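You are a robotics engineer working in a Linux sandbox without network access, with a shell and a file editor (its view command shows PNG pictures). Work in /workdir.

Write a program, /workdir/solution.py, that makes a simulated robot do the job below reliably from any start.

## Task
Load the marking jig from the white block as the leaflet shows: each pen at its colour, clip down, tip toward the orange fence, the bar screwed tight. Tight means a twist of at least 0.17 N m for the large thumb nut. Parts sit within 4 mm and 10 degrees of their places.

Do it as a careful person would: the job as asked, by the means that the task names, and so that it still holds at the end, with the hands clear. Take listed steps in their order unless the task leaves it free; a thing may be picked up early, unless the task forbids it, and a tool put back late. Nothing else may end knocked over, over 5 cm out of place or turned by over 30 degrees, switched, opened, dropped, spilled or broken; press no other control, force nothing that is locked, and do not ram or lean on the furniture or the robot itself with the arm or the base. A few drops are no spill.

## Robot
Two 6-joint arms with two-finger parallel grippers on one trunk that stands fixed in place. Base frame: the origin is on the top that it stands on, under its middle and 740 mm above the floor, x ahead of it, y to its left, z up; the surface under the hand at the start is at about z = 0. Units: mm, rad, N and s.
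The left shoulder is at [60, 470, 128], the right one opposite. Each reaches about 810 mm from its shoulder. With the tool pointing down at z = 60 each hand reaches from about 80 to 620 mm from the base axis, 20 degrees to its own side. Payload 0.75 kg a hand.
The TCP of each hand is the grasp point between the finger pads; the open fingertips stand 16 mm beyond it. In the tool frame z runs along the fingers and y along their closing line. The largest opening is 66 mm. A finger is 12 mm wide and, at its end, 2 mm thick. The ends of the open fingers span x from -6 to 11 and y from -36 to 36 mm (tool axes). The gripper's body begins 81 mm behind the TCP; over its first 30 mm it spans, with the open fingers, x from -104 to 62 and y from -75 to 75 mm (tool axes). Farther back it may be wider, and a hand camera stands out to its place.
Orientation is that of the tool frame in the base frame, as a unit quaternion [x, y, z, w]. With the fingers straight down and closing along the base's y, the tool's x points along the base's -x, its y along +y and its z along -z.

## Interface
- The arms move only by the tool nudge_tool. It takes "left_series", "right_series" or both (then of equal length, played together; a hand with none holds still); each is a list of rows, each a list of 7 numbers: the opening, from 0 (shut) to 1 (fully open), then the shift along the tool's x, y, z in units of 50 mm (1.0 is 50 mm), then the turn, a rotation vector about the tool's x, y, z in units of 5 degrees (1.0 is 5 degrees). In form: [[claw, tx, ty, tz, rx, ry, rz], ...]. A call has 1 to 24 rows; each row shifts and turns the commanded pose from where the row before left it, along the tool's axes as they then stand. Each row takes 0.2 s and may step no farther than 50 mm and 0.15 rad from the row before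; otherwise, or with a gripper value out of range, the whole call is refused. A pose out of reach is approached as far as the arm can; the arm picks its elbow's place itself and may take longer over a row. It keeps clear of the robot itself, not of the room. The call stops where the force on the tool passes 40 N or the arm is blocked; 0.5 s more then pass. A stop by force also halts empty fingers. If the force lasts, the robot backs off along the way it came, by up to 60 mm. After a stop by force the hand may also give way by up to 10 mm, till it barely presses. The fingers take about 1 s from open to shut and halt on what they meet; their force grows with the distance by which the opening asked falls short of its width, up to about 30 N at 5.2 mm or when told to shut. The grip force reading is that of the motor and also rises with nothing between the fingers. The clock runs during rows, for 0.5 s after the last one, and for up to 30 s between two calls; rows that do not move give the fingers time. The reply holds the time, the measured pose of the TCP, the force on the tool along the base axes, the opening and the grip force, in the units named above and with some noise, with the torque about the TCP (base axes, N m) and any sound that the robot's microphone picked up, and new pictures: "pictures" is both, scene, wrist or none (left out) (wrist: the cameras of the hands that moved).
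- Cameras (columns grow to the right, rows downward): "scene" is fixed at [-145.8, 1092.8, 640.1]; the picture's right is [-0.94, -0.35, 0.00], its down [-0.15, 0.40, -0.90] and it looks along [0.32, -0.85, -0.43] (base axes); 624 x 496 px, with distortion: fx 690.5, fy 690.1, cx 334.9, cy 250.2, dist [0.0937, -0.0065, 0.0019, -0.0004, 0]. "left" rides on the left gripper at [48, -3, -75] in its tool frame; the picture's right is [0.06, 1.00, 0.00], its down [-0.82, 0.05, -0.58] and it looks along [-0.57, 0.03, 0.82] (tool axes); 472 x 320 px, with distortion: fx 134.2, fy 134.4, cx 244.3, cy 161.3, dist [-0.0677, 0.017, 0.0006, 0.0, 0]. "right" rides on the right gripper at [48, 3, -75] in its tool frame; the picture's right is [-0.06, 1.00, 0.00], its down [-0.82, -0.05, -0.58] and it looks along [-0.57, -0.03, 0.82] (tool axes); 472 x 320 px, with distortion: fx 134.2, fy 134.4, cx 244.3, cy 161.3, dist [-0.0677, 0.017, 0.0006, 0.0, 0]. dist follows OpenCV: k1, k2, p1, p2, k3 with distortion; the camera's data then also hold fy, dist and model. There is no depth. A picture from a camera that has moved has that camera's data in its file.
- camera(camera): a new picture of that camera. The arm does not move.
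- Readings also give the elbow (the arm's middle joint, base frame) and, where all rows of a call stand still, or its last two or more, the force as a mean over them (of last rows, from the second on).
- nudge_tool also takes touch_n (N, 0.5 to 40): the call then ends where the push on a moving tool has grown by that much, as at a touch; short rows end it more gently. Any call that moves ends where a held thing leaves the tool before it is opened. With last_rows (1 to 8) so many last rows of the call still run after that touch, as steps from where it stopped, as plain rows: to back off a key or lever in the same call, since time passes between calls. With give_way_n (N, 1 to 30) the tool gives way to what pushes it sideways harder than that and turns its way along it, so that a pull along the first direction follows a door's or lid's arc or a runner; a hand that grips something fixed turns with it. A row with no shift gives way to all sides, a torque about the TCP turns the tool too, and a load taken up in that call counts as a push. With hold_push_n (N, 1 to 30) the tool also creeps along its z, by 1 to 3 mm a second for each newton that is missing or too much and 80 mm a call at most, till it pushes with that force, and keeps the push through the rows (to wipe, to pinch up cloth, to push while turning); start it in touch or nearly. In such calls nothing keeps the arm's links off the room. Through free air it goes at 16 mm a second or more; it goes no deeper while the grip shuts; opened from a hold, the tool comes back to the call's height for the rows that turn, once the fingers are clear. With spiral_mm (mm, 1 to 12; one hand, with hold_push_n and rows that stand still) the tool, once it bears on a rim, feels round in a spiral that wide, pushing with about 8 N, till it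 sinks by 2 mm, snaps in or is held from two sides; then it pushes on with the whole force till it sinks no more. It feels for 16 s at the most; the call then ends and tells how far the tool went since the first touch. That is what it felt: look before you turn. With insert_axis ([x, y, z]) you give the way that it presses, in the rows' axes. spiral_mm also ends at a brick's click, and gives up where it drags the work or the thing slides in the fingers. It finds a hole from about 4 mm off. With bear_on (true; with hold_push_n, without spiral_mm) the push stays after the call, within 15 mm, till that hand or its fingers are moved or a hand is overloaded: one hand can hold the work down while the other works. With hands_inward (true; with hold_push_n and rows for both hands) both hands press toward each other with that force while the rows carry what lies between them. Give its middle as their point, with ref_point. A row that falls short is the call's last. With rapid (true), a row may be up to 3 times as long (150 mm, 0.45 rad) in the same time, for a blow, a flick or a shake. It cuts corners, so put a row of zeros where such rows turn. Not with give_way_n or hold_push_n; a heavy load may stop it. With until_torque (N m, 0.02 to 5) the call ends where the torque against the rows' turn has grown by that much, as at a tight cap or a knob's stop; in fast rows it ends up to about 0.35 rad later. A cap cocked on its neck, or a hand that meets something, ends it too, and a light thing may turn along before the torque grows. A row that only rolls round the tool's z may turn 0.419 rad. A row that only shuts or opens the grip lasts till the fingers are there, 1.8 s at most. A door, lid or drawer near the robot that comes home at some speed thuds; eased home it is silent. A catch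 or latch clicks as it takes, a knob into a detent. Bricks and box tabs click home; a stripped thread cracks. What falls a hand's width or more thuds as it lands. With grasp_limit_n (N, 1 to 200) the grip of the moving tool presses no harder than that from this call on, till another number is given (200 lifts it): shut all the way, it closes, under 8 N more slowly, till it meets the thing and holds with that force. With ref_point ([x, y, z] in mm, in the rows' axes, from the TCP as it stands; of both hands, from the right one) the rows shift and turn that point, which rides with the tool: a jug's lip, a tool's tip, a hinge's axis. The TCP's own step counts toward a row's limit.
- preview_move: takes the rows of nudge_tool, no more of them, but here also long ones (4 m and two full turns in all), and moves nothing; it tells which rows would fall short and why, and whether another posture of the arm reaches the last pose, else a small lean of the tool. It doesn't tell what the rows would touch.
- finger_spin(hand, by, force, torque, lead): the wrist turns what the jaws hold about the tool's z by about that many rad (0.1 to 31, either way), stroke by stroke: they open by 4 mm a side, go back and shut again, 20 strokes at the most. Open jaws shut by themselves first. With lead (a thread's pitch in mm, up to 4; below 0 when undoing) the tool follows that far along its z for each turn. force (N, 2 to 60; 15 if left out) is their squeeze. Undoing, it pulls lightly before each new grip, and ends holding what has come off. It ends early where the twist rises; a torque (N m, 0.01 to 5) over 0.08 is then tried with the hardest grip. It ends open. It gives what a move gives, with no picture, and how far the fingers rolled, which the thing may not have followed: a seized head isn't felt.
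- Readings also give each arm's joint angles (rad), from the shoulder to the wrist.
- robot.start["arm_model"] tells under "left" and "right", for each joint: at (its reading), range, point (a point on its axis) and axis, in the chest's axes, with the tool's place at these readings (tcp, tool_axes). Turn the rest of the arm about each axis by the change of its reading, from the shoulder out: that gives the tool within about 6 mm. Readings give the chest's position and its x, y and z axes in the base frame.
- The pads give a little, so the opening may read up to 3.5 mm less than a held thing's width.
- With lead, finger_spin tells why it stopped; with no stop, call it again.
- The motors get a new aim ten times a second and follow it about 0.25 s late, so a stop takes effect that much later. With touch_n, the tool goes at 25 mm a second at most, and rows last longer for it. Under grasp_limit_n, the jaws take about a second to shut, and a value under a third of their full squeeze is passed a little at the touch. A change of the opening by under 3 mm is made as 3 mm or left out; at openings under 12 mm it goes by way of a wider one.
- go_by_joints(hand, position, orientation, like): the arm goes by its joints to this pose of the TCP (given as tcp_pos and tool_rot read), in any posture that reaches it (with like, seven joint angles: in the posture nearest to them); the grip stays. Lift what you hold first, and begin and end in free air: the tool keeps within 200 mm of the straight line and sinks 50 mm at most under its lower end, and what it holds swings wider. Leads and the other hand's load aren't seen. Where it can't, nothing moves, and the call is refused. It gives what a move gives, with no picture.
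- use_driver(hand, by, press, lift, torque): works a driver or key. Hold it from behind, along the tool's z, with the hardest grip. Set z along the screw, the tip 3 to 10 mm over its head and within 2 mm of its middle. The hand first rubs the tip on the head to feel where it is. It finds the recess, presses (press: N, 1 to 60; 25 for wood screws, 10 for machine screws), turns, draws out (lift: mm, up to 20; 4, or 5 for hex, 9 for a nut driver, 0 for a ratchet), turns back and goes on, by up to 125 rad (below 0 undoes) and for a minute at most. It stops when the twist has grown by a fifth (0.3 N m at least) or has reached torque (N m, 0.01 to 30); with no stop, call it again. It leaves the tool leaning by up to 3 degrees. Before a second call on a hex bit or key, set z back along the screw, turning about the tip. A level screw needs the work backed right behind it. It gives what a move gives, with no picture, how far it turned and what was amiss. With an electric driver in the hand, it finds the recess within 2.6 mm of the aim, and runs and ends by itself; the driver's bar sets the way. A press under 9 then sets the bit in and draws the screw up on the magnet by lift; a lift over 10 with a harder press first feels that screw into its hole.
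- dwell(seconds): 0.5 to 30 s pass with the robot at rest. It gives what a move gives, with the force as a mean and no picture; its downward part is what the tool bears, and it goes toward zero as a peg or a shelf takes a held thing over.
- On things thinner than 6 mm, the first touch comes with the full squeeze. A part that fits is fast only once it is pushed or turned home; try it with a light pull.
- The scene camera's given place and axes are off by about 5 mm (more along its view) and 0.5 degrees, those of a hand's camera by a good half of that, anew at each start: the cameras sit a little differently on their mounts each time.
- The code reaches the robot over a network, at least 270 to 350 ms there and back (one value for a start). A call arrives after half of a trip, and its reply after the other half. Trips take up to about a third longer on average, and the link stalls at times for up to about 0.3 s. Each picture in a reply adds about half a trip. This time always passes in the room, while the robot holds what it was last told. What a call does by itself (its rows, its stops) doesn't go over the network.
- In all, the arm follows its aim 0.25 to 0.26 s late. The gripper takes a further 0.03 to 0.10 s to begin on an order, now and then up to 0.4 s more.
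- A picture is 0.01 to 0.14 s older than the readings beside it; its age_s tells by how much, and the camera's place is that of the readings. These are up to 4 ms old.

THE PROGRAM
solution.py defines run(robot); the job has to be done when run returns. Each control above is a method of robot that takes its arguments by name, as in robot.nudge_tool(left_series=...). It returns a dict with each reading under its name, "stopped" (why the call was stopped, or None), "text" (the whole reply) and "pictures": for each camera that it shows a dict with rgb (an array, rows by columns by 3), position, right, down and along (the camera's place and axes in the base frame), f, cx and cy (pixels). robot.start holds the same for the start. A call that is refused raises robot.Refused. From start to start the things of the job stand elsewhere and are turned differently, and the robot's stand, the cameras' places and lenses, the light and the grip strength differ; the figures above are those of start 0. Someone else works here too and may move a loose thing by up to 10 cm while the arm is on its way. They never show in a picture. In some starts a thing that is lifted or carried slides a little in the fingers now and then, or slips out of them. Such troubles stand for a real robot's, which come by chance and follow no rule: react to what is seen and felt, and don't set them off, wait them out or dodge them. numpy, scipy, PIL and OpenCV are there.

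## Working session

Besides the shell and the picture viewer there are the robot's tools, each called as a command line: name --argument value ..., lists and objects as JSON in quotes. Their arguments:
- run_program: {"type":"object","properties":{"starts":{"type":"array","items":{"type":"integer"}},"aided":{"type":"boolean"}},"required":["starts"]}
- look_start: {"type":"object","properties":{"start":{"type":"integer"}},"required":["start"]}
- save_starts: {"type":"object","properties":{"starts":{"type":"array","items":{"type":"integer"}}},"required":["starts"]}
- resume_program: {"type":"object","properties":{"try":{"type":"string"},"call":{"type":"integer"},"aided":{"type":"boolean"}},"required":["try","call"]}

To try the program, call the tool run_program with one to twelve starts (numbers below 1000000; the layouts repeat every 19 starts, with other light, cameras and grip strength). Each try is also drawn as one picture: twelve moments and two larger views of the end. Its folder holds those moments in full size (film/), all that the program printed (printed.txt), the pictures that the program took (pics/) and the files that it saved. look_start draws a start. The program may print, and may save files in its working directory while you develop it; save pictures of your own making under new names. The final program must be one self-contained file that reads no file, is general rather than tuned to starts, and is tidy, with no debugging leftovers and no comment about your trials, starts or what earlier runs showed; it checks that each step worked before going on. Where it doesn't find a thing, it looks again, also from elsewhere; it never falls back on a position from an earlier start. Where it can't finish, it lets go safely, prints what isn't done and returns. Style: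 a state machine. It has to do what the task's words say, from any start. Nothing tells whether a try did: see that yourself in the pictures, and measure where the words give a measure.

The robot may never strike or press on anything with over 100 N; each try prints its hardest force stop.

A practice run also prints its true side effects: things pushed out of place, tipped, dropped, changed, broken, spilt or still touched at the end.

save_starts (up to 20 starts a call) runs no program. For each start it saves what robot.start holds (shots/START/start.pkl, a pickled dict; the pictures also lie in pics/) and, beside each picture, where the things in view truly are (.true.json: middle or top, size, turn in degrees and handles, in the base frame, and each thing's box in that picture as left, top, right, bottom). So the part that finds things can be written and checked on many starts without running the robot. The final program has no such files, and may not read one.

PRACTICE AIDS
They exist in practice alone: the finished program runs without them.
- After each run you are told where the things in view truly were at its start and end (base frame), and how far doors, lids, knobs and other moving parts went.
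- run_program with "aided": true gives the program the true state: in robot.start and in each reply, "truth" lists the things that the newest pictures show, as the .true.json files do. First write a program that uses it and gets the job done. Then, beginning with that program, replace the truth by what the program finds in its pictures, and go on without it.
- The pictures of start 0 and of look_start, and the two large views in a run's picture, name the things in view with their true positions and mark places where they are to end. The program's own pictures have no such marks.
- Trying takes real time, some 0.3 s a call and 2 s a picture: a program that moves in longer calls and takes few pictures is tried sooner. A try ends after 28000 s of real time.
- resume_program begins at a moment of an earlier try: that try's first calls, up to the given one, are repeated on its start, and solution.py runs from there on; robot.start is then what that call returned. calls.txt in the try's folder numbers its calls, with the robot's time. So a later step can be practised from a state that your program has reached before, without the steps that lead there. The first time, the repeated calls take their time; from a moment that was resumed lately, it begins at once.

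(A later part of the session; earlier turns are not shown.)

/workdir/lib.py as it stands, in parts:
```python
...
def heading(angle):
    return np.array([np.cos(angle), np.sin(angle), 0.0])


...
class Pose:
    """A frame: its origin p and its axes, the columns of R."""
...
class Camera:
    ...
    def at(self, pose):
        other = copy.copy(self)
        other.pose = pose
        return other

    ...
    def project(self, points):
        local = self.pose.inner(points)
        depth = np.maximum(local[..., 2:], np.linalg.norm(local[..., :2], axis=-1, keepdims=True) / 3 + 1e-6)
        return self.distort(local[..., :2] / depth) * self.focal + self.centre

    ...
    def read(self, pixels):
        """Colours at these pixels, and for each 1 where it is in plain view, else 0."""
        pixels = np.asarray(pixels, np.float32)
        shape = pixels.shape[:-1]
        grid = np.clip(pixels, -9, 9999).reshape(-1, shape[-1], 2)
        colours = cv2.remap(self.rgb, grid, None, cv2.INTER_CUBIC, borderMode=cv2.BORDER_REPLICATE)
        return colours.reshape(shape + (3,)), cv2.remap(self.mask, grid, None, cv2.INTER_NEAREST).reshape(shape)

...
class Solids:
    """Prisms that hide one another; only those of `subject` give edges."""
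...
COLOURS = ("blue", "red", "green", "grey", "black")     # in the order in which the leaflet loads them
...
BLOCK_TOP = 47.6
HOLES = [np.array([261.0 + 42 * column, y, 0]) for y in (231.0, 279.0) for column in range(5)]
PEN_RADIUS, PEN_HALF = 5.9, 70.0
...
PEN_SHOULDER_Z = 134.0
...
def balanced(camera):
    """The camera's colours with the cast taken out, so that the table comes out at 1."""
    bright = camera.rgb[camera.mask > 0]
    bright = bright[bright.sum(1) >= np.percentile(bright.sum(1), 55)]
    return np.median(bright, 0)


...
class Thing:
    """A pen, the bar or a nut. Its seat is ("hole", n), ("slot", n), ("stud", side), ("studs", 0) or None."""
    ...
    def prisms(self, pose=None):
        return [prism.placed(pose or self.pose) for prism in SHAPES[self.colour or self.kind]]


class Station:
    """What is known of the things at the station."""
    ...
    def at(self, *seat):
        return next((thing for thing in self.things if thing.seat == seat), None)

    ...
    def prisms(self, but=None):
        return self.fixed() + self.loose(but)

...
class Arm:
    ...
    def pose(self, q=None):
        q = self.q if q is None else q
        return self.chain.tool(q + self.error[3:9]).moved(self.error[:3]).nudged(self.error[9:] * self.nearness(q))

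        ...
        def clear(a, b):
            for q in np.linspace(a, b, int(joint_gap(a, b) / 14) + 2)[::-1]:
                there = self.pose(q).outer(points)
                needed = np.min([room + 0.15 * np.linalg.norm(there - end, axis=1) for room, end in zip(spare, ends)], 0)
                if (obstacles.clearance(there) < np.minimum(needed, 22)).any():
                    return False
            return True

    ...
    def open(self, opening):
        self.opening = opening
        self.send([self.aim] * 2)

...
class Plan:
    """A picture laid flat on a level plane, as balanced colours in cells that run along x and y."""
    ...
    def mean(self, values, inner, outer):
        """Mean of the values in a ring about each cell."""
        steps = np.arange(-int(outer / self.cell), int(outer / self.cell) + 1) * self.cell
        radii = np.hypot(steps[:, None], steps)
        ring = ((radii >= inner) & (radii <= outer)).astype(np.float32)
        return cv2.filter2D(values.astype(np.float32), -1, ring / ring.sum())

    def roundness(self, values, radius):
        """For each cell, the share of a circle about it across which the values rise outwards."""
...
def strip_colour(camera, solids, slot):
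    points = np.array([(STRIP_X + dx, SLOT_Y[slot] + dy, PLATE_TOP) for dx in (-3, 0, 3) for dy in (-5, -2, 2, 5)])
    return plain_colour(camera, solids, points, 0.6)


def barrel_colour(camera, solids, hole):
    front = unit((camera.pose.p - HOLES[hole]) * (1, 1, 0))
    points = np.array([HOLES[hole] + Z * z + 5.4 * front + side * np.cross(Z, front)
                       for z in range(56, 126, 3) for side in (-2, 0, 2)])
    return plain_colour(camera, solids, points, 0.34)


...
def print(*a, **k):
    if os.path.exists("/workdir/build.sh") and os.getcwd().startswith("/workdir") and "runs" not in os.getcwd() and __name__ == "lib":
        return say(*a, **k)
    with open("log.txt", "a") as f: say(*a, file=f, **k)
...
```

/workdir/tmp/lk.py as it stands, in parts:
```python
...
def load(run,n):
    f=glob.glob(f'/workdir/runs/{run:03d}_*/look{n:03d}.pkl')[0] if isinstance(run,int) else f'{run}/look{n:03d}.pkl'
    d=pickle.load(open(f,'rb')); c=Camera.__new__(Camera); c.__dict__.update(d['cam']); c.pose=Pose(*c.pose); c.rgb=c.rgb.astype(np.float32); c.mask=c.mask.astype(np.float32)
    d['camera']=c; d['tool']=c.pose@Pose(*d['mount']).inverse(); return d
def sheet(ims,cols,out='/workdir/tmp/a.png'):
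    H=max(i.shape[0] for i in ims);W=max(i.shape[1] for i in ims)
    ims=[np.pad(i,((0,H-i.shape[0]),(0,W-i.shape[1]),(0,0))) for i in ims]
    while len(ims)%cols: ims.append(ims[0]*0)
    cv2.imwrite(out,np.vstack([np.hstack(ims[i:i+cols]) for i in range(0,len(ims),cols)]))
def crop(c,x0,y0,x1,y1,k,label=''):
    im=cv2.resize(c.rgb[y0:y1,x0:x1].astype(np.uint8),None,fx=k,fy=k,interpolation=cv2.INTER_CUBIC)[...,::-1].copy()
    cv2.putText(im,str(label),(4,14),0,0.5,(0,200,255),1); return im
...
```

run_program --starts '[57,58,59,61,62,63,65,67,69,71,72,73]' --aided true

```text
start 57: the program ran to its end; ended at 1308 s after 571 calls; force stops 0; side effects: none; picture: runs/020_start57/film.png
truly, at the start (base frame, mm): thick pen middle [251.0, 281.0, 76.0], turned 8.0 degrees; thick pen middle [209.0, 330.0, 76.0], turned -14.0 degrees; thick pen middle [335.0, 280.0, 76.0], turned 20.0 degrees; thick pen middle [335.0, 329.0, 76.0], turned 0.0 degrees; thick pen middle [209.0, 281.0, 76.0], turned -6.0 degrees; thick pen middle [251.0, 329.0, 76.0], turned 12.0 degrees; thick pen middle [377.0, 282.0, 76.0], turned -18.0 degrees; thick pen middle [293.0, 281.0, 76.0], turned 5.0 degrees; thick pen middle [377.0, 328.0, 76.0], turned 16.0 degrees; thick pen middle [293.0, 329.0, 76.0], turned -9.0 degrees; clamp bar middle [403.0, 45.0, 22.0], turned -90.0 degrees; large thumb nut middle [395.0, -204.0, 8.0], turned 79.0 degrees; pen grip middle [355.0, -395.0, 33.0], turned -70.0 degrees; ink refill middle [354.0, -336.0, 52.0], turned -90.0 degrees; pen grip middle [305.0, -395.0, 33.0], turned -90.0 degrees; ink refill middle [304.0, -336.0, 52.0], turned -90.0 degrees
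truly, at the end (base frame, mm): thick pen middle [263.0, 167.0, 27.0], turned 90.0 degrees; thick pen middle [263.0, 115.0, 27.0], turned 90.0 degrees; thick pen middle [263.0, 141.0, 27.0], turned 90.0 degrees; thick pen middle [263.0, 63.0, 27.0], turned -90.0 degrees; thick pen middle [263.0, 89.0, 27.0], turned -90.0 degrees; thick pen middle [263.0, 11.0, 27.0], turned 90.0 degrees; thick pen middle [263.0, 37.0, 27.0], turned 90.0 degrees; thick pen middle [264.0, -15.0, 27.0], turned -90.0 degrees; thick pen middle [261.0, -67.0, 27.0], turned -90.0 degrees; thick pen middle [263.0, -41.0, 27.0], turned 90.0 degrees; clamp bar middle [296.0, 51.0, 41.0], turned -90.0 degrees; large thumb nut middle [297.0, 197.0, 55.0], turned -123.0 degrees; large thumb nut middle [297.0, -97.0, 55.0], turned 4.0 degrees; ink refill middle [254.0, -336.0, 52.0], turned -90.0 degrees; ink refill middle [304.0, -336.0, 52.0], turned -90.0 degrees; pen grip middle [205.0, -395.0, 33.0], turned -80.0 degrees
lay_pen: the pen does not lie right in slot 9
The jig is loaded.

start 58: the program ran to its end; ended at 1390 s after 636 calls; force stops 0; side effects: none; picture: runs/020_start58/film.png
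truly, at the start (base frame, mm): thick pen middle [301.0, 231.0, 76.0], turned 8.0 degrees; thick pen middle [259.0, 280.0, 76.0], turned -14.0 degrees; thick pen middle [385.0, 230.0, 76.0], turned 20.0 degrees; thick pen middle [385.0, 279.0, 76.0], turned 0.0 degrees; thick pen middle [259.0, 231.0, 76.0], turned -6.0 degrees; thick pen middle [301.0, 279.0, 76.0], turned 12.0 degrees; thick pen middle [427.0, 232.0, 76.0], turned -18.0 degrees; thick pen middle [343.0, 231.0, 76.0], turned 5.0 degrees; thick pen middle [427.0, 279.0, 76.0], turned 16.0 degrees; thick pen middle [343.0, 280.0, 76.0], turned -9.0 degrees; clamp bar middle [460.0, 0.0, 22.0], turned -90.0 degrees; large thumb nut middle [417.0, -150.0, 8.0], turned -86.0 degrees; large thumb nut middle [230.0, -281.0, 8.0], turned 86.0 degrees; leaflet middle [586.0, 13.0, 133.0], turned -91.0 degrees; ink refill middle [354.0, -386.0, 52.0], turned -90.0 degrees; ink refill middle [304.0, -386.0, 52.0], turned -90.0 degrees
truly, at the end (base frame, mm): thick pen middle [313.0, 117.0, 27.0], turned 90.0 degrees; thick pen middle [313.0, 65.0, 27.0], turned -90.0 degrees; thick pen middle [313.0, 91.0, 27.0], turned 90.0 degrees; thick pen middle [313.0, 13.0, 27.0], turned -90.0 degrees; thick pen middle [314.0, 39.0, 27.0], turned -90.0 degrees; thick pen middle [312.0, -39.0, 27.0], turned -90.0 degrees; thick pen middle [312.0, -13.0, 27.0], turned -90.0 degrees; thick pen middle [313.0, -65.0, 27.0], turned -90.0 degrees; thick pen middle [312.0, -117.0, 27.0], turned 90.0 degrees; thick pen middle [313.0, -91.0, 27.0], turned -90.0 degrees; clamp bar middle [347.0, 0.0, 41.0], turned -90.0 degrees; large thumb nut middle [347.0, 147.0, 55.0], turned 78.0 degrees; large thumb nut middle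 [347.0, -147.0, 55.0], turned 62.0 degrees; ink refill middle [254.0, -386.0, 52.0], turned -90.0 degrees; ink refill middle [304.0, -386.0, 52.0], turned -90.0 degrees; ink refill middle [354.0, -386.0, 52.0], turned -90.0 degrees
lay_pen: the pen does not lie right in slot 10
The jig is loaded.

start 59: the program ran to its end; ended at 1366 s after 545 calls; force stops 0; side effects: none; picture: runs/020_start59/film.png
truly, at the start (base frame, mm): thick pen middle [301.0, 331.0, 76.0], turned 8.0 degrees; thick pen middle [259.0, 380.0, 76.0], turned -14.0 degrees; thick pen middle [385.0, 330.0, 76.0], turned 20.0 degrees; thick pen middle [385.0, 379.0, 76.0], turned 0.0 degrees; thick pen middle [259.0, 331.0, 76.0], turned -6.0 degrees; thick pen middle [301.0, 379.0, 76.0], turned 12.0 degrees; thick pen middle [427.0, 332.0, 76.0], turned -18.0 degrees; thick pen middle [343.0, 331.0, 76.0], turned 5.0 degrees; thick pen middle [427.0, 378.0, 76.0], turned 16.0 degrees; thick pen middle [343.0, 379.0, 76.0], turned -9.0 degrees; clamp bar middle [460.0, 100.0, 22.0], turned -90.0 degrees; large thumb nut middle [94.0, -58.0, 8.0], turned -146.0 degrees; large thumb nut middle [194.0, 86.0, 8.0], turned -110.0 degrees; pen grip middle [405.0, -345.0, 33.0], turned -70.0 degrees; pen grip middle [355.0, -345.0, 33.0], turned -90.0 degrees; pen grip middle [305.0, -345.0, 33.0], turned -60.0 degrees
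truly, at the end (base frame, mm): thick pen middle [314.0, 217.0, 27.0], turned 90.0 degrees; thick pen middle [314.0, 165.0, 27.0], turned 90.0 degrees; thick pen middle [313.0, 191.0, 27.0], turned 90.0 degrees; thick pen middle [314.0, 113.0, 27.0], turned -90.0 degrees; thick pen middle [314.0, 139.0, 27.0], turned 90.0 degrees; thick pen middle [313.0, 61.0, 27.0], turned 90.0 degrees; thick pen middle [312.0, 87.0, 27.0], turned -90.0 degrees; thick pen middle [344.0, 333.0, 76.0], turned -85.0 degrees; thick pen middle [313.0, -17.0, 27.0], turned -90.0 degrees; thick pen middle [312.0, 9.0, 27.0], turned -90.0 degrees; clamp bar middle [460.0, 100.0, 22.0], turned -90.0 degrees; large thumb nut middle [94.0, -58.0, 8.0], turned -146.0 degrees; large thumb nut middle [194.0, 86.0, 8.0], turned -110.0 degrees; ink refill middle [254.0, -286.0, 52.0], turned -90.0 degrees; ink refill middle [304.0, -286.0, 52.0], turned -90.0 degrees; ink refill middle [354.0, -286.0, 52.0], turned -90.0 degrees
turn_pen: there is no pen in hole 3
search_pens: a pen is missing
search_pens: a pen is missing
lift_pen: the pen in hole 2 is red
search_pens: the pens' colours do not match the strip
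lift_pen: the pen in hole 2 is red
search_pens: the pens' colours do not match the strip
Not done: slot 8, the bar, the right nut, the left nut

start 61: the program ran to its end; ended at 1223 s after 523 calls; force stops 0; side effects: none; picture: runs/020_start61/film.png
truly, at the start (base frame, mm): thick pen middle [301.0, 331.0, 76.0], turned 8.0 degrees; thick pen middle [259.0, 380.0, 76.0], turned -14.0 degrees; thick pen middle [385.0, 330.0, 76.0], turned 20.0 degrees; thick pen middle [385.0, 379.0, 76.0], turned 0.0 degrees; thick pen middle [259.0, 331.0, 76.0], turned -6.0 degrees; thick pen middle [301.0, 379.0, 76.0], turned 12.0 degrees; thick pen middle [427.0, 332.0, 76.0], turned -18.0 degrees; thick pen middle [343.0, 331.0, 76.0], turned 5.0 degrees; thick pen middle [427.0, 378.0, 76.0], turned 16.0 degrees; thick pen middle [343.0, 379.0, 76.0], turned -9.0 degrees; clamp bar middle [453.0, -39.0, 20.0], turned -89.0 degrees; large thumb nut middle [208.0, -156.0, 8.0], turned 30.0 degrees; large thumb nut middle [239.0, -207.0, 8.0], turned 109.0 degrees; pen grip middle [405.0, -345.0, 33.0], turned -70.0 degrees; pen grip middle [355.0, -345.0, 33.0], turned -90.0 degrees; pen grip middle [305.0, -345.0, 33.0], turned -60.0 degrees
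truly, at the end (base frame, mm): thick pen middle [314.0, 217.0, 27.0], turned 90.0 degrees; thick pen middle [313.0, 165.0, 27.0], turned 90.0 degrees; thick pen middle [313.0, 191.0, 27.0], turned -90.0 degrees; thick pen middle [312.0, 113.0, 27.0], turned -90.0 degrees; thick pen middle [311.0, 139.0, 27.0], turned 90.0 degrees; thick pen middle [314.0, 61.0, 27.0], turned 90.0 degrees; thick pen middle [313.0, 87.0, 27.0], turned 89.0 degrees; thick pen middle [313.0, 35.0, 27.0], turned -90.0 degrees; thick pen middle [312.0, -17.0, 27.0], turned -90.0 degrees; thick pen middle [312.0, 9.0, 27.0], turned -90.0 degrees; clamp bar middle [346.0, 99.0, 41.0], turned -90.0 degrees; large thumb nut middle [347.0, 247.0, 55.0], turned -174.0 degrees; large thumb nut middle [347.0, -47.0, 55.0], turned 113.0 degrees; ink refill middle [254.0, -286.0, 52.0], turned -90.0 degrees; ink refill middle [304.0, -286.0, 52.0], turned -90.0 degrees; ink refill middle [354.0, -286.0, 52.0], turned -90.0 degrees
The jig is loaded.

start 62: the program ran to its end; ended at 1206 s after 532 calls; force stops 1, the hardest at 48 N; side effects: none; picture: runs/020_start62/film.png
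truly, at the start (base frame, mm): thick pen middle [251.0, 281.0, 76.0], turned 8.0 degrees; thick pen middle [209.0, 330.0, 76.0], turned -14.0 degrees; thick pen middle [335.0, 280.0, 76.0], turned 20.0 degrees; thick pen middle [335.0, 329.0, 76.0], turned 0.0 degrees; thick pen middle [209.0, 281.0, 76.0], turned -6.0 degrees; thick pen middle [251.0, 329.0, 76.0], turned 12.0 degrees; thick pen middle [377.0, 282.0, 76.0], turned -18.0 degrees; thick pen middle [293.0, 281.0, 76.0], turned 5.0 degrees; thick pen middle [377.0, 328.0, 76.0], turned 16.0 degrees; thick pen middle [293.0, 329.0, 76.0], turned -9.0 degrees; clamp bar middle [375.0, 67.0, 20.0], turned -81.0 degrees; large thumb nut middle [402.0, -142.0, 8.0], turned -86.0 degrees; large thumb nut middle [107.0, 81.0, 8.0], turned -75.0 degrees; pen grip middle [355.0, -395.0, 33.0], turned -70.0 degrees; ink refill middle [354.0, -336.0, 52.0], turned -90.0 degrees; pen grip middle [305.0, -395.0, 33.0], turned -90.0 degrees
truly, at the end (base frame, mm): thick pen middle [262.0, 167.0, 27.0], turned 90.0 degrees; thick pen middle [263.0, 115.0, 27.0], turned -90.0 degrees; thick pen middle [262.0, 141.0, 27.0], turned -90.0 degrees; thick pen middle [263.0, 63.0, 27.0], turned 90.0 degrees; thick pen middle [263.0, 89.0, 27.0], turned 90.0 degrees; thick pen middle [264.0, 11.0, 27.0], turned 90.0 degrees; thick pen middle [263.0, 37.0, 27.0], turned -90.0 degrees; thick pen middle [262.0, -15.0, 27.0], turned 90.0 degrees; thick pen middle [262.0, -67.0, 27.0], turned -90.0 degrees; thick pen middle [263.0, -41.0, 27.0], turned -90.0 degrees; clamp bar middle [297.0, 50.0, 41.0], turned -90.0 degrees; large thumb nut middle [297.0, -97.0, 55.0], turned -108.0 degrees; large thumb nut middle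 [297.0, 197.0, 55.0], turned -97.0 degrees; ink refill middle [254.0, -336.0, 52.0], turned -90.0 degrees; ink refill middle [304.0, -336.0, 52.0], turned -90.0 degrees; pen grip middle [205.0, -395.0, 33.0], turned -80.0 degrees
screw_nut: stopped in row 14 (right hand): the force on the tool passed its limit at 48 N (the readings are from after the stop); the commanded pose i
The jig is loaded.

start 63: the program ran to its end; ended at 811 s after 332 calls; force stops 0; side effects: none; picture: runs/020_start63/film.png
truly, at the start (base frame, mm): thick pen middle [301.0, 231.0, 76.0], turned 8.0 degrees; thick pen middle [259.0, 280.0, 76.0], turned -14.0 degrees; thick pen middle [385.0, 230.0, 76.0], turned 20.0 degrees; thick pen middle [385.0, 279.0, 76.0], turned 0.0 degrees; thick pen middle [259.0, 231.0, 76.0], turned -6.0 degrees; thick pen middle [301.0, 279.0, 76.0], turned 12.0 degrees; thick pen middle [427.0, 232.0, 76.0], turned -18.0 degrees; thick pen middle [343.0, 231.0, 76.0], turned 5.0 degrees; thick pen middle [427.0, 278.0, 76.0], turned 16.0 degrees; thick pen middle [343.0, 279.0, 76.0], turned -9.0 degrees; clamp bar middle [467.0, -4.0, 22.0], turned -89.0 degrees; large thumb nut middle [152.0, -278.0, 8.0], turned 91.0 degrees; large thumb nut middle [241.0, -184.0, 8.0], turned -145.0 degrees; pen grip middle [405.0, -445.0, 33.0], turned -70.0 degrees; ink refill middle [404.0, -386.0, 52.0], turned -90.0 degrees; pen grip middle [355.0, -445.0, 33.0], turned -90.0 degrees
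truly, at the end (base frame, mm): thick pen middle [314.0, 117.0, 27.0], turned 90.0 degrees; thick pen middle [312.0, 65.0, 27.0], turned -90.0 degrees; thick pen middle [314.0, 91.0, 27.0], turned -90.0 degrees; thick pen middle [314.0, 13.0, 27.0], turned -90.0 degrees; thick pen middle [314.0, 39.0, 27.0], turned 90.0 degrees; thick pen middle [313.0, -39.0, 27.0], turned -90.0 degrees; thick pen middle [312.0, -13.0, 27.0], turned -90.0 degrees; thick pen middle [343.0, 231.0, 76.0], turned 5.0 degrees; thick pen middle [412.0, 372.0, 5.0], turned -176.0 degrees; thick pen middle [343.0, 279.0, 76.0], turned -9.0 degrees; clamp bar middle [467.0, -4.0, 22.0], turned -89.0 degrees; large thumb nut middle [152.0, -278.0, 8.0], turned 91.0 degrees; large thumb nut middle [241.0, -184.0, 8.0], turned -145.0 degrees; ink refill middle [254.0, -386.0, 52.0], turned -90.0 degrees; ink refill middle [304.0, -386.0, 52.0], turned -90.0 degrees; ink refill middle [354.0, -386.0, 52.0], turned -90.0 degrees
lay_pen: the left hand fell short of its aim
turn_pen: there is no pen in hole 9
lift_stray: no grip for the grey pen at [ 422. -313.   25.]
lift_stray: no grip for the grey pen at [ 422. -313.   25.]
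lift_stray: no grip for the grey pen at [ 422. -313.   25.]
lift_stray: no grip for the grey pen at [ 422. -313.   25.]
lift_stray: no grip for the grey pen at [ 422. -313.   25.]
Not done: slot 8, slot 9, slot 10, the bar, the right nut, the left nut

start 65: the program ran to its end; ended at 1433 s after 637 calls; force stops 0; side effects: none; picture: runs/020_start65/film.png
truly, at the start (base frame, mm): thick pen middle [251.0, 231.0, 76.0], turned 8.0 degrees; thick pen middle [209.0, 280.0, 76.0], turned -14.0 degrees; thick pen middle [335.0, 230.0, 76.0], turned 20.0 degrees; thick pen middle [335.0, 279.0, 76.0], turned 0.0 degrees; thick pen middle [209.0, 231.0, 76.0], turned -6.0 degrees; thick pen middle [251.0, 279.0, 76.0], turned 12.0 degrees; thick pen middle [377.0, 232.0, 76.0], turned -18.0 degrees; thick pen middle [293.0, 231.0, 76.0], turned 5.0 degrees; thick pen middle [377.0, 278.0, 76.0], turned 16.0 degrees; thick pen middle [293.0, 279.0, 76.0], turned -9.0 degrees; clamp bar middle [378.0, 17.0, 15.0], turned 95.0 degrees; large thumb nut middle [355.0, -283.0, 8.0], turned -174.0 degrees; large thumb nut middle [184.0, -273.0, 8.0], turned -99.0 degrees; pen grip middle [355.0, -445.0, 33.0], turned -70.0 degrees; ink refill middle [354.0, -386.0, 52.0], turned -90.0 degrees; pen grip middle [305.0, -445.0, 33.0], turned -90.0 degrees
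truly, at the end (base frame, mm): thick pen middle [263.0, 117.0, 27.0], turned 90.0 degrees; thick pen middle [264.0, 65.0, 27.0], turned -90.0 degrees; thick pen middle [262.0, 91.0, 27.0], turned -90.0 degrees; thick pen middle [262.0, 13.0, 27.0], turned 90.0 degrees; thick pen middle [262.0, 39.0, 27.0], turned -90.0 degrees; thick pen middle [263.0, -39.0, 27.0], turned 90.0 degrees; thick pen middle [264.0, -13.0, 27.0], turned 90.0 degrees; thick pen middle [263.0, -65.0, 27.0], turned 90.0 degrees; thick pen middle [264.0, -117.0, 27.0], turned -90.0 degrees; thick pen middle [263.0, -91.0, 27.0], turned 90.0 degrees; clamp bar middle [296.0, -1.0, 41.0], turned 90.0 degrees; large thumb nut middle [297.0, -147.0, 55.0], turned 165.0 degrees; large thumb nut middle [297.0, 147.0, 55.0], turned 90.0 degrees; ink refill middle [204.0, -386.0, 52.0], turned -90.0 degrees; ink refill middle [254.0, -386.0, 52.0], turned -90.0 degrees; ink refill middle [304.0, -386.0, 52.0], turned -90.0 degrees
lay_bar: the bar does not lie in the fingers as it should
The jig is loaded.

start 67: the program ran to its end; ended at 914 s after 372 calls; force stops 0; side effects: none; picture: runs/020_start67/film.png
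truly, at the start (base frame, mm): thick pen middle [301.0, 281.0, 76.0], turned 8.0 degrees; thick pen middle [259.0, 330.0, 76.0], turned -14.0 degrees; thick pen middle [385.0, 280.0, 76.0], turned 20.0 degrees; thick pen middle [385.0, 329.0, 76.0], turned 0.0 degrees; thick pen middle [259.0, 281.0, 76.0], turned -6.0 degrees; thick pen middle [301.0, 329.0, 76.0], turned 12.0 degrees; thick pen middle [427.0, 282.0, 76.0], turned -18.0 degrees; thick pen middle [343.0, 281.0, 76.0], turned 5.0 degrees; thick pen middle [427.0, 328.0, 76.0], turned 16.0 degrees; thick pen middle [343.0, 329.0, 76.0], turned -9.0 degrees; clamp bar middle [495.0, -64.0, 6.0], turned 90.0 degrees; large thumb nut middle [107.0, 93.0, 8.0], turned -113.0 degrees; large thumb nut middle [420.0, 100.0, 8.0], turned -38.0 degrees; pen grip middle [405.0, -395.0, 33.0], turned -70.0 degrees; pen grip middle [355.0, -395.0, 33.0], turned -90.0 degrees; ink refill middle [404.0, -336.0, 52.0], turned -90.0 degrees
truly, at the end (base frame, mm): thick pen middle [312.0, 167.0, 27.0], turned -90.0 degrees; thick pen middle [312.0, 115.0, 27.0], turned 90.0 degrees; thick pen middle [312.0, 141.0, 27.0], turned 90.0 degrees; thick pen middle [312.0, 63.0, 27.0], turned -90.0 degrees; thick pen middle [312.0, 89.0, 27.0], turned -90.0 degrees; thick pen middle [314.0, 11.0, 27.0], turned 90.0 degrees; thick pen middle [313.0, 37.0, 27.0], turned -90.0 degrees; thick pen middle [312.0, -15.0, 27.0], turned -90.0 degrees; thick pen middle [312.0, -67.0, 27.0], turned -90.0 degrees; thick pen middle [314.0, -41.0, 27.0], turned 90.0 degrees; clamp bar middle [495.0, -64.0, 6.0], turned 90.0 degrees; large thumb nut middle [107.0, 93.0, 8.0], turned -113.0 degrees; large thumb nut middle [420.0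, 100.0, 8.0], turned -38.0 degrees; ink refill middle [254.0, -336.0, 52.0], turned -90.0 degrees; ink refill middle [304.0, -336.0, 52.0], turned -90.0 degrees; ink refill middle [354.0, -336.0, 52.0], turned -90.0 degrees
lift_bar: no grip for the bar
lift_bar: no grip for the bar
lift_bar: no grip for the bar
lift_bar: no grip for the bar
lift_bar: no grip for the bar
lift_bar: no grip for the bar
lift_bar: no grip for the bar
Not done: the bar, the right nut, the left nut

start 69: the program ran to its end; ended at 1241 s after 482 calls; force stops 0; side effects: none; picture: runs/020_start69/film.png
truly, at the start (base frame, mm): thick pen middle [251.0, 231.0, 76.0], turned 8.0 degrees; thick pen middle [209.0, 280.0, 76.0], turned -14.0 degrees; thick pen middle [335.0, 230.0, 76.0], turned 20.0 degrees; thick pen middle [335.0, 279.0, 76.0], turned 0.0 degrees; thick pen middle [209.0, 231.0, 76.0], turned -6.0 degrees; thick pen middle [251.0, 279.0, 76.0], turned 12.0 degrees; thick pen middle [377.0, 232.0, 76.0], turned -18.0 degrees; thick pen middle [293.0, 231.0, 76.0], turned 5.0 degrees; thick pen middle [377.0, 278.0, 76.0], turned 16.0 degrees; thick pen middle [293.0, 279.0, 76.0], turned -9.0 degrees; clamp bar middle [429.0, -112.0, 22.0], turned -91.0 degrees; large thumb nut middle [15.0, -86.0, 8.0], turned -17.0 degrees; large thumb nut middle [104.0, 39.0, 8.0], turned -96.0 degrees; pen grip middle [355.0, -445.0, 33.0], turned -70.0 degrees; ink refill middle [354.0, -386.0, 52.0], turned -90.0 degrees; pen grip middle [305.0, -445.0, 33.0], turned -90.0 degrees
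truly, at the end (base frame, mm): thick pen middle [264.0, 117.0, 27.0], turned 90.0 degrees; thick pen middle [262.0, 65.0, 27.0], turned -90.0 degrees; thick pen middle [262.0, 91.0, 27.0], turned -90.0 degrees; thick pen middle [263.0, 13.0, 27.0], turned -90.0 degrees; thick pen middle [262.0, 39.0, 27.0], turned 90.0 degrees; thick pen middle [262.0, -39.0, 27.0], turned -90.0 degrees; thick pen middle [261.0, -13.0, 27.0], turned -90.0 degrees; thick pen middle [260.0, -65.0, 27.0], turned 90.0 degrees; thick pen middle [263.0, -117.0, 27.0], turned -90.0 degrees; thick pen middle [261.0, -91.0, 27.0], turned 90.0 degrees; clamp bar middle [298.0, -1.0, 41.0], turned -90.0 degrees; large thumb nut middle [15.0, -86.0, 8.0], turned -17.0 degrees; large thumb nut middle [104.0, 39.0, 8.0], turned -96.0 degrees; ink refill middle [254.0, -386.0, 52.0], turned -90.0 degrees; ink refill middle [304.0, -386.0, 52.0], turned -90.0 degrees; pen grip middle [205.0, -445.0, 33.0], turned -80.0 degrees
lift_nut: the right hand fell short of its aim
lift_nut: the right hand fell short of its aim
lift_nut: the right hand fell short of its aim
lift_nut: the right hand fell short of its aim
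lift_nut: the right hand fell short of its aim
lift_nut: the right hand fell short of its aim
lift_nut: the right hand fell short of its aim
Not done: the right nut, the left nut

start 71: the program ran to its end; ended at 1398 s after 637 calls; force stops 1, the hardest at 63 N; side effects: none; picture: runs/020_start71/film.png
truly, at the start (base frame, mm): thick pen middle [301.0, 231.0, 76.0], turned 8.0 degrees; thick pen middle [259.0, 280.0, 76.0], turned -14.0 degrees; thick pen middle [385.0, 230.0, 76.0], turned 20.0 degrees; thick pen middle [385.0, 279.0, 76.0], turned 0.0 degrees; thick pen middle [259.0, 231.0, 76.0], turned -6.0 degrees; thick pen middle [301.0, 279.0, 76.0], turned 12.0 degrees; thick pen middle [427.0, 232.0, 76.0], turned -18.0 degrees; thick pen middle [343.0, 231.0, 76.0], turned 5.0 degrees; thick pen middle [427.0, 278.0, 76.0], turned 16.0 degrees; thick pen middle [343.0, 279.0, 76.0], turned -9.0 degrees; clamp bar middle [460.0, 0.0, 22.0], turned -90.0 degrees; large thumb nut middle [178.0, -192.0, 8.0], turned -41.0 degrees; large thumb nut middle [247.0, -297.0, 8.0], turned -171.0 degrees; leaflet middle [609.0, 6.0, 133.0], turned -86.0 degrees; ink refill middle [354.0, -386.0, 52.0], turned -90.0 degrees; ink refill middle [404.0, -386.0, 52.0], turned -90.0 degrees
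truly, at the end (base frame, mm): thick pen middle [313.0, 117.0, 27.0], turned 90.0 degrees; thick pen middle [311.0, 65.0, 27.0], turned -90.0 degrees; thick pen middle [311.0, 91.0, 27.0], turned -90.0 degrees; thick pen middle [310.0, 13.0, 27.0], turned 90.0 degrees; thick pen middle [312.0, 39.0, 27.0], turned -90.0 degrees; thick pen middle [313.0, -39.0, 27.0], turned 90.0 degrees; thick pen middle [313.0, -13.0, 27.0], turned -90.0 degrees; thick pen middle [311.0, -65.0, 27.0], turned -90.0 degrees; thick pen middle [313.0, -117.0, 27.0], turned 90.0 degrees; thick pen middle [312.0, -91.0, 27.0], turned -90.0 degrees; clamp bar middle [346.0, 1.0, 41.0], turned -90.0 degrees; large thumb nut middle [347.0, -147.0, 55.0], turned -61.0 degrees; large thumb nut middle [347.0, 147.0, 55.0], turned -157.0 degrees; ink refill middle [254.0, -386.0, 52.0], turned -90.0 degrees; ink refill middle [304.0, -386.0, 52.0], turned -90.0 degrees; ink refill middle [354.0, -386.0, 52.0], turned -90.0 degrees
lift_nut: stopped in row 7 (right hand): the held thing left the tool; the commanded pose is now the measured one
the nut has slipped out of the right hand
screw_nut: stopped in row 8 (right hand): the force on the tool passed its limit at 63 N (the readings are from after the stop); the commanded pose is
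set_nut: the nut has slid in the fingers
The jig is loaded.

start 72: the program ran to its end; ended at 1623 s after 762 calls; force stops 1, the hardest at 50 N; side effects: none; picture: runs/020_start72/film.png
truly, at the start (base frame, mm): thick pen middle [301.0, 231.0, 76.0], turned 8.0 degrees; thick pen middle [259.0, 280.0, 76.0], turned -14.0 degrees; thick pen middle [385.0, 230.0, 76.0], turned 20.0 degrees; thick pen middle [385.0, 279.0, 76.0], turned 0.0 degrees; thick pen middle [259.0, 231.0, 76.0], turned -6.0 degrees; thick pen middle [301.0, 279.0, 76.0], turned 12.0 degrees; thick pen middle [427.0, 232.0, 76.0], turned -18.0 degrees; thick pen middle [343.0, 231.0, 76.0], turned 5.0 degrees; thick pen middle [427.0, 278.0, 76.0], turned 16.0 degrees; thick pen middle [343.0, 279.0, 76.0], turned -9.0 degrees; clamp bar middle [448.0, 48.0, 22.0], turned -96.0 degrees; large thumb nut middle [191.0, -94.0, 8.0], turned 44.0 degrees; large thumb nut middle [116.0, -291.0, 8.0], turned -1.0 degrees; pen grip middle [405.0, -445.0, 33.0], turned -70.0 degrees; ink refill middle [404.0, -386.0, 52.0], turned -90.0 degrees; pen grip middle [355.0, -445.0, 33.0], turned -90.0 degrees
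truly, at the end (base frame, mm): thick pen middle [314.0, 117.0, 27.0], turned -90.0 degrees; thick pen middle [312.0, 65.0, 27.0], turned -90.0 degrees; thick pen middle [314.0, 91.0, 27.0], turned -90.0 degrees; thick pen middle [312.0, 13.0, 27.0], turned -90.0 degrees; thick pen middle [312.0, 39.0, 27.0], turned -90.0 degrees; thick pen middle [312.0, -39.0, 27.0], turned -90.0 degrees; thick pen middle [313.0, -13.0, 27.0], turned 90.0 degrees; thick pen middle [313.0, -65.0, 27.0], turned -90.0 degrees; thick pen middle [314.0, -117.0, 27.0], turned 90.0 degrees; thick pen middle [313.0, -91.0, 27.0], turned 90.0 degrees; clamp bar middle [347.0, -1.0, 41.0], turned -90.0 degrees; large thumb nut middle [347.0, 147.0, 55.0], turned -127.0 degrees; large thumb nut middle [347.0, -147.0, 55.0], turned -20.0 degrees; ink refill middle [254.0, -386.0, 52.0], turned -90.0 degrees; ink refill middle [304.0, -386.0, 52.0], turned -90.0 degrees; ink refill middle [354.0, -386.0, 52.0], turned -90.0 degrees
lay_bar: stopped in row 10 (right hand): the force on the tool passed its limit at 50 N (the readings are from after the stop); the commanded pose is
lift_nut: the left fingers shut to 0.0 mm instead of 23.3
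lift_nut: the left fingers shut to 14.4 mm instead of 23.3
lift_nut: the left fingers shut to 14.4 mm instead of 23.3
set_nut: the nut has slid in the fingers
The jig is loaded.

start 73: the program ran to its end; ended at 1236 s after 531 calls; force stops 0; side effects: none; picture: runs/020_start73/film.png
truly, at the start (base frame, mm): thick pen middle [301.0, 231.0, 76.0], turned 8.0 degrees; thick pen middle [259.0, 280.0, 76.0], turned -14.0 degrees; thick pen middle [385.0, 230.0, 76.0], turned 20.0 degrees; thick pen middle [385.0, 279.0, 76.0], turned 0.0 degrees; thick pen middle [259.0, 231.0, 76.0], turned -6.0 degrees; thick pen middle [301.0, 279.0, 76.0], turned 12.0 degrees; thick pen middle [427.0, 232.0, 76.0], turned -18.0 degrees; thick pen middle [343.0, 231.0, 76.0], turned 5.0 degrees; thick pen middle [427.0, 278.0, 76.0], turned 16.0 degrees; thick pen middle [343.0, 279.0, 76.0], turned -9.0 degrees; clamp bar middle [441.0, -26.0, 15.0], turned -104.0 degrees; large thumb nut middle [308.0, -294.0, 8.0], turned 17.0 degrees; large thumb nut middle [136.0, -274.0, 8.0], turned -45.0 degrees; leaflet middle [611.0, 35.0, 133.0], turned -91.0 degrees; ink refill middle [304.0, -386.0, 52.0], turned -90.0 degrees; ink refill middle [254.0, -386.0, 52.0], turned -90.0 degrees
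truly, at the end (base frame, mm): thick pen middle [313.0, 117.0, 27.0], turned -90.0 degrees; thick pen middle [314.0, 65.0, 27.0], turned -90.0 degrees; thick pen middle [311.0, 91.0, 27.0], turned -90.0 degrees; thick pen middle [312.0, 13.0, 27.0], turned 90.0 degrees; thick pen middle [313.0, 39.0, 27.0], turned 90.0 degrees; thick pen middle [314.0, -39.0, 27.0], turned -90.0 degrees; thick pen middle [313.0, -13.0, 27.0], turned -90.0 degrees; thick pen middle [311.0, -65.0, 27.0], turned -90.0 degrees; thick pen middle [314.0, -117.0, 27.0], turned -90.0 degrees; thick pen middle [311.0, -91.0, 27.0], turned -90.0 degrees; clamp bar middle [347.0, 1.0, 41.0], turned -90.0 degrees; large thumb nut middle [347.0, -147.0, 55.0], turned -5.0 degrees; large thumb nut middle [347.0, 147.0, 55.0], turned 113.0 degrees; pen grip middle [255.0, -445.0, 33.0], turned -80.0 degrees; pen grip middle [305.0, -445.0, 33.0], turned -60.0 degrees; ink refill middle [404.0, -386.0, 52.0], turned -90.0 degrees
The jig is loaded.
```

```bash
cd /workdir; grep "colours \[" runs/020_start59/log.txt | cut -c1-420; grep -n -B4 -A1 "no pen in hole 3\|hole 2 is red" runs/020_start59/log.txt | grep -v settle | cut -c1-110 | head -30; cd tmp; python3 - <<'EOF'
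from lk import *
import re
run='/workdir/runs/020_start59'
L=open(run+'/log.txt').read().split('\n')
ns=[]
for i,l in enumerate(L):
    if 'no pen in hole 3' in l or 'hole 2 is red' in l: ns.append(int(L[i-1].split()[1]))
print(ns)
ns=[5,6]+ns[:2]
sheet([crop(load(run,n)['camera'],100,20,400,240,2,n) for n in ns],2)
EOF
```

```text
   colours ['blue', 'blue', 'blue', 'red', 'red', 'green', 'green', 'black', 'grey', 'grey'] dict_values([['red', 'red'], ['blue', 'blue'], ['black'], ['blue', 'blue'], ['green', 'green'], ['blue', 'blue'], ['green', 'green'], ['grey', 'grey'], ['red', 'red'], ['grey', 'grey']])
   colours ['blue', 'blue', 'blue', 'red', 'red', 'green', 'green', 'black', 'grey', 'grey'] dict_values([['black']])
   colours ['blue', 'blue', 'blue', 'red', 'red', 'green', 'green', 'black', 'grey', 'grey'] dict_values([['black']])
   colours ['blue', 'blue', 'blue', 'red', 'red', 'green', 'green', 'black', 'grey', 'grey'] dict_values([['black']])
   colours ['blue', 'blue', 'blue', 'red', 'red', 'green', 'green', 'black', 'grey', 'grey'] dict_values([['black']])
36-   top 3 198 0.25 0.13 [ -0.5   0.  134. ]
37-look 19 left t=138 n=483 good=0.89 tool [ 0.8 -0.7 -0.4] [-0.3  0.3 -0.2] 
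38-   top 3 199 0.52 0.13 [  0.25   0.25 134.  ]
39-look 20 left t=160 n=281 good=0.88 tool [ 0.7  0.9 -0.4] [0.2 0.2 0.3] 
40:turn_pen: there is no pen in hole 3
41-== recover t 159.8 calls 62 cpu 32 1
--
505-look 142 left t=1220 n=241 good=0.87 tool [ 0.4  0.2 -0.1] [ 0.   0.1 -0. ] 
506-   top 2 94 0.3 0.06 [ -0.75  -0.75 134.  ]
507-== lift_pen t 1220.4 calls 485 cpu 222 7
508-look 143 left t=1227 n=177 good=0.97 tool [-0.5 -0.7  0.3] [-0.1  0.2 -0.1] 
509:lift_pen: the pen in hole 2 is red
510-== recover t 1226.7 calls 487 cpu 223 7
--
518-look 145 left t=1252 n=240 good=0.88 tool [0.7 0.1 0.2] [ 0.   0.  -0.1] 
519-   top 2 93 0.3 0.07 [ -0.75  -0.5  134.  ]
520-== lift_pen t 1252.0 calls 498 cpu 224 7
521-look 146 left t=1258 n=184 good=0.93 tool [-0.7 -0.7  0.2] [ 0.   0.2 -0.2] 
522:lift_pen: the pen in hole 2 is red
523-== recover t 1258.2 calls 500 cpu 225 7
--
531-look 148 left t=1283 n=236 good=0.84 tool [0.6 0.1 0.7] [-0.  -0.1  0.1] 
532-   top 2 95 0.43 0.06 [ -0.5   -0.75 134.  ]
533-== lift_pen t 1283.4 calls 511 cpu 226 7
534-look 149 left t=1290 n=177 good=0.98 tool [-0.3 -0.9  0.2] [-0.1  0.2 -0.1] 
535:lift_pen: the pen in hole 2 is red
536-== recover t 1289.7 calls 513 cpu 226 7
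--
544-look 151 left t=1315 n=241 good=0.88 tool [0.7 0.1 0.2] [-0.   0.1 -0. ] 
545-   top 2 92 0.24 0.07 [ -0.75  -0.5  134.  ]
[20, 143, 146, 149, 152, 155]
```

View /workdir/tmp/a.png

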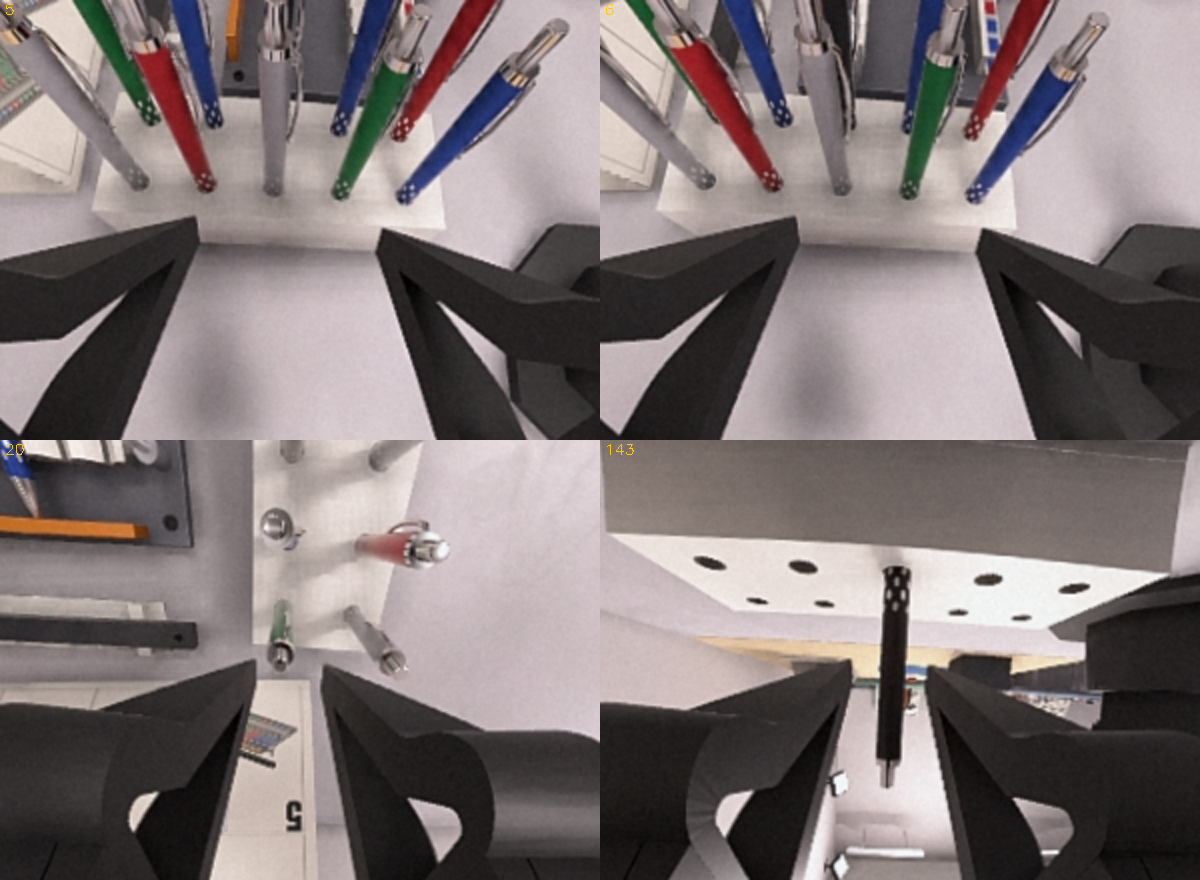

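```bash
cd /workdir/tmp && cat > g5.py <<'EOF'
from lk import *
import os, lib
from multiprocessing import Pool
TRUE=['red','blue','black','blue','green','blue','green','grey','red','grey']
def one(f):
    d=load(os.path.dirname(f),int(f[-7:-4])); c=d['camera']; out=[]
    if d['side']!='left' or d['held'] or not d['strip']: return out
    st=Station(); st.strip=d['strip']; st.things=[Thing(k,Pose(p,R),cc,s) for k,p,R,cc,s in d['things']]
    got=[]
    lib.colour_name=lambda col,dark: got.append(col)
    for h in range(10):
        there=[t for t in d['truth'] if t['name']=='thick pen' and np.linalg.norm((t['centre']-HOLES[h])[:2])<8 and t['centre'][2]>70]
        dist=np.linalg.norm((c.pose.p-HOLES[h])[:2])
        if dist<6 and c.pose.p[2]>230 and c.pose.p[2]<260:
            x,y,_=HOLES[h]
            plan = Plan(c, PEN_SHOULDER_Z, (x - 18, x + 18), (y - 18, y + 18), 0.25)
            near=(np.linalg.norm(plan.points[..., :2] - (x, y), axis=-1) < 9)
            s=plan.roundness(plan.colours.mean(-1), PEN_RADIUS)*near
            m=plan.points[np.unravel_index(s.argmax(),s.shape)]
            pts=np.array([HOLES[h]+Z*BLOCK_TOP+r*heading(a) for r in (1,2.5,4) for a in np.arange(0,6.28,.5)])
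            dark=np.percentile((c.read(c.project(pts))[0]/balanced(c)).mean(1),80)
            out.append(('top',f,h,bool(there),s.max(),dark,m-HOLES[h], there[0]['centre']-HOLES[h] if there else None))
        elif there and dist>60 and dist<190 and c.pose.p[2]<215 and st.at('hole',h) and d['width']>20 and (dist<130 and c.pose.p[2]<140 or not st.at('hole',h).colour):
            got.clear(); barrel_colour(c,Solids(st.prisms()),h)
            if got: out.append(('col',f,TRUE[h],got[0],h))
    if not st.at('hole',0) or True:
        for s in range(10):
            if c.pose.p[2]>250 and np.linalg.norm((c.pose.p-(230,40,0))[:2])<50:
                got.clear(); strip_colour(c,Solids(st.prisms()),s)
                if got: out.append(('strip',f,st.strip[s],got[0]))
    return out
fs=sorted(glob.glob('/workdir/runs/01[689]_*/look*.pkl')+glob.glob('/workdir/runs/020_*/look*.pkl'))
with Pool(os.cpu_count()) as p: R=[o for r in p.map(one,fs,20) for o in r]
pickle.dump(R,open('g5.pkl','wb'))
T=[o for o in R if o[0]=='top']
for there in (True,False):
    A=np.array([o[4:6] for o in T if o[3]==there]); print(there,len(A),'round',np.percentile(A[:,0],[0,1,5,50,100]),'dark',np.percentile(A[:,1],[0,1,5,50,95,100]))
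for o in sorted([o for o in T if o[3]],key=lambda o:o[4])[:8]: print(o[1][14:],o[2:])
for kind in ('col','strip'):
  for name in COLOURS:
    A=np.array([o[3] for o in R if o[0]==kind and o[2]==name]); mx=A.max(1); S=np.sort(A,1)
    print(kind,name,len(A),'max',np.percentile(mx,[0,1,50,99,100]),'chroma',np.percentile(S[:,2]-S[:,1],[0,1,50,99,100]),'soft',np.percentile((S[:,2]-S[:,1])/(mx+0.15),[0,1,50,99,100]))
EOF
nproc; time python3 g5.py
```

```text
2
True 537 round [0.51 0.75 0.89 0.98 0.99] dark [0.41 0.45 0.5  0.66 0.79 0.92]
False 73 round [0.28 0.29 0.31 0.35 0.63] dark [0.05 0.06 0.07 0.13 0.77 0.78]
020_start59/look020.pkl (3, True, np.float32(0.5129034), np.float32(0.7427593), array([ -1.25,  -0.25, 134.  ]), array([-1.,  1., 76.]))
020_start59/look046.pkl (3, True, np.float32(0.56324327), np.float32(0.8077921), array([ -3.  ,  -3.25, 134.  ]), array([-1.,  1., 76.]))
020_start59/look021.pkl (3, True, np.float32(0.56369007), np.float32(0.83517057), array([ -1.  ,   0.25, 134.  ]), array([-1.,  1., 76.]))
020_start59/look073.pkl (3, True, np.float32(0.6170913), np.float32(0.63628495), array([ -2.25,  -3.75, 134.  ]), array([-1.,  1., 76.]))
020_start59/look077.pkl (3, True, np.float32(0.737921), np.float32(0.65960956), array([ -1.75,  -4.25, 134.  ]), array([-1.,  1., 76.]))
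020_start59/look075.pkl (3, True, np.float32(0.74194014), np.float32(0.7109493), array([ -2.75,  -3.75, 134.  ]), array([-1.,  1., 76.]))
020_start59/look097.pkl (8, True, np.float32(0.75156486), np.float32(0.56537765), array([ -2.25,  -3.  , 134.  ]), array([-1., -3., 76.]))
020_start58/look038.pkl (8, True, np.float32(0.78184676), np.float32(0.66973495), array([ -2.75,  -1.5 , 134.  ]), array([-1., -3., 76.]))
col blue 218 max [0.36 0.38 0.47 0.55 0.74] chroma [0.12 0.2  0.24 0.29 0.3 ] soft [0.13 0.35 0.39 0.42 0.42]
col red 151 max [0.35 0.42 0.55 0.64 0.65] chroma [0.15 0.22 0.39 0.46 0.47] soft [0.29 0.34 0.56 0.6  0.61]
col green 152 max [0.29 0.3  0.36 0.42 0.54] chroma [0.02 0.12 0.15 0.18 0.21] soft [0.03 0.2  0.3  0.34 0.36]
col grey 147 max [0.52 0.54 0.59 0.68 0.7 ] chroma [0.   0.   0.   0.03 0.04] soft [0.   0.   0.01 0.04 0.05]
col black 66 max [0.1  0.1  0.14 0.32 0.34] chroma [0.   0.   0.01 0.03 0.03] soft [0.   0.   0.02 0.09 0.09]Traceback (most recent call last):
  File "/workdir/tmp/g5.py", line 41, in <module>
    A=np.array([o[3] for o in R if o[0]==kind and o[2]==name]); mx=A.max(1); S=np.sort(A,1)
                                                                   ~~~~~^^^
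    return umr_maximum(a, axis, None, out, keepdims, initial, where)
numpy.exceptions.AxisError: axis 1 is out of bounds for array of dimension 1

real	0m34.164s
user	0m58.914s
sys	0m2.264s
```

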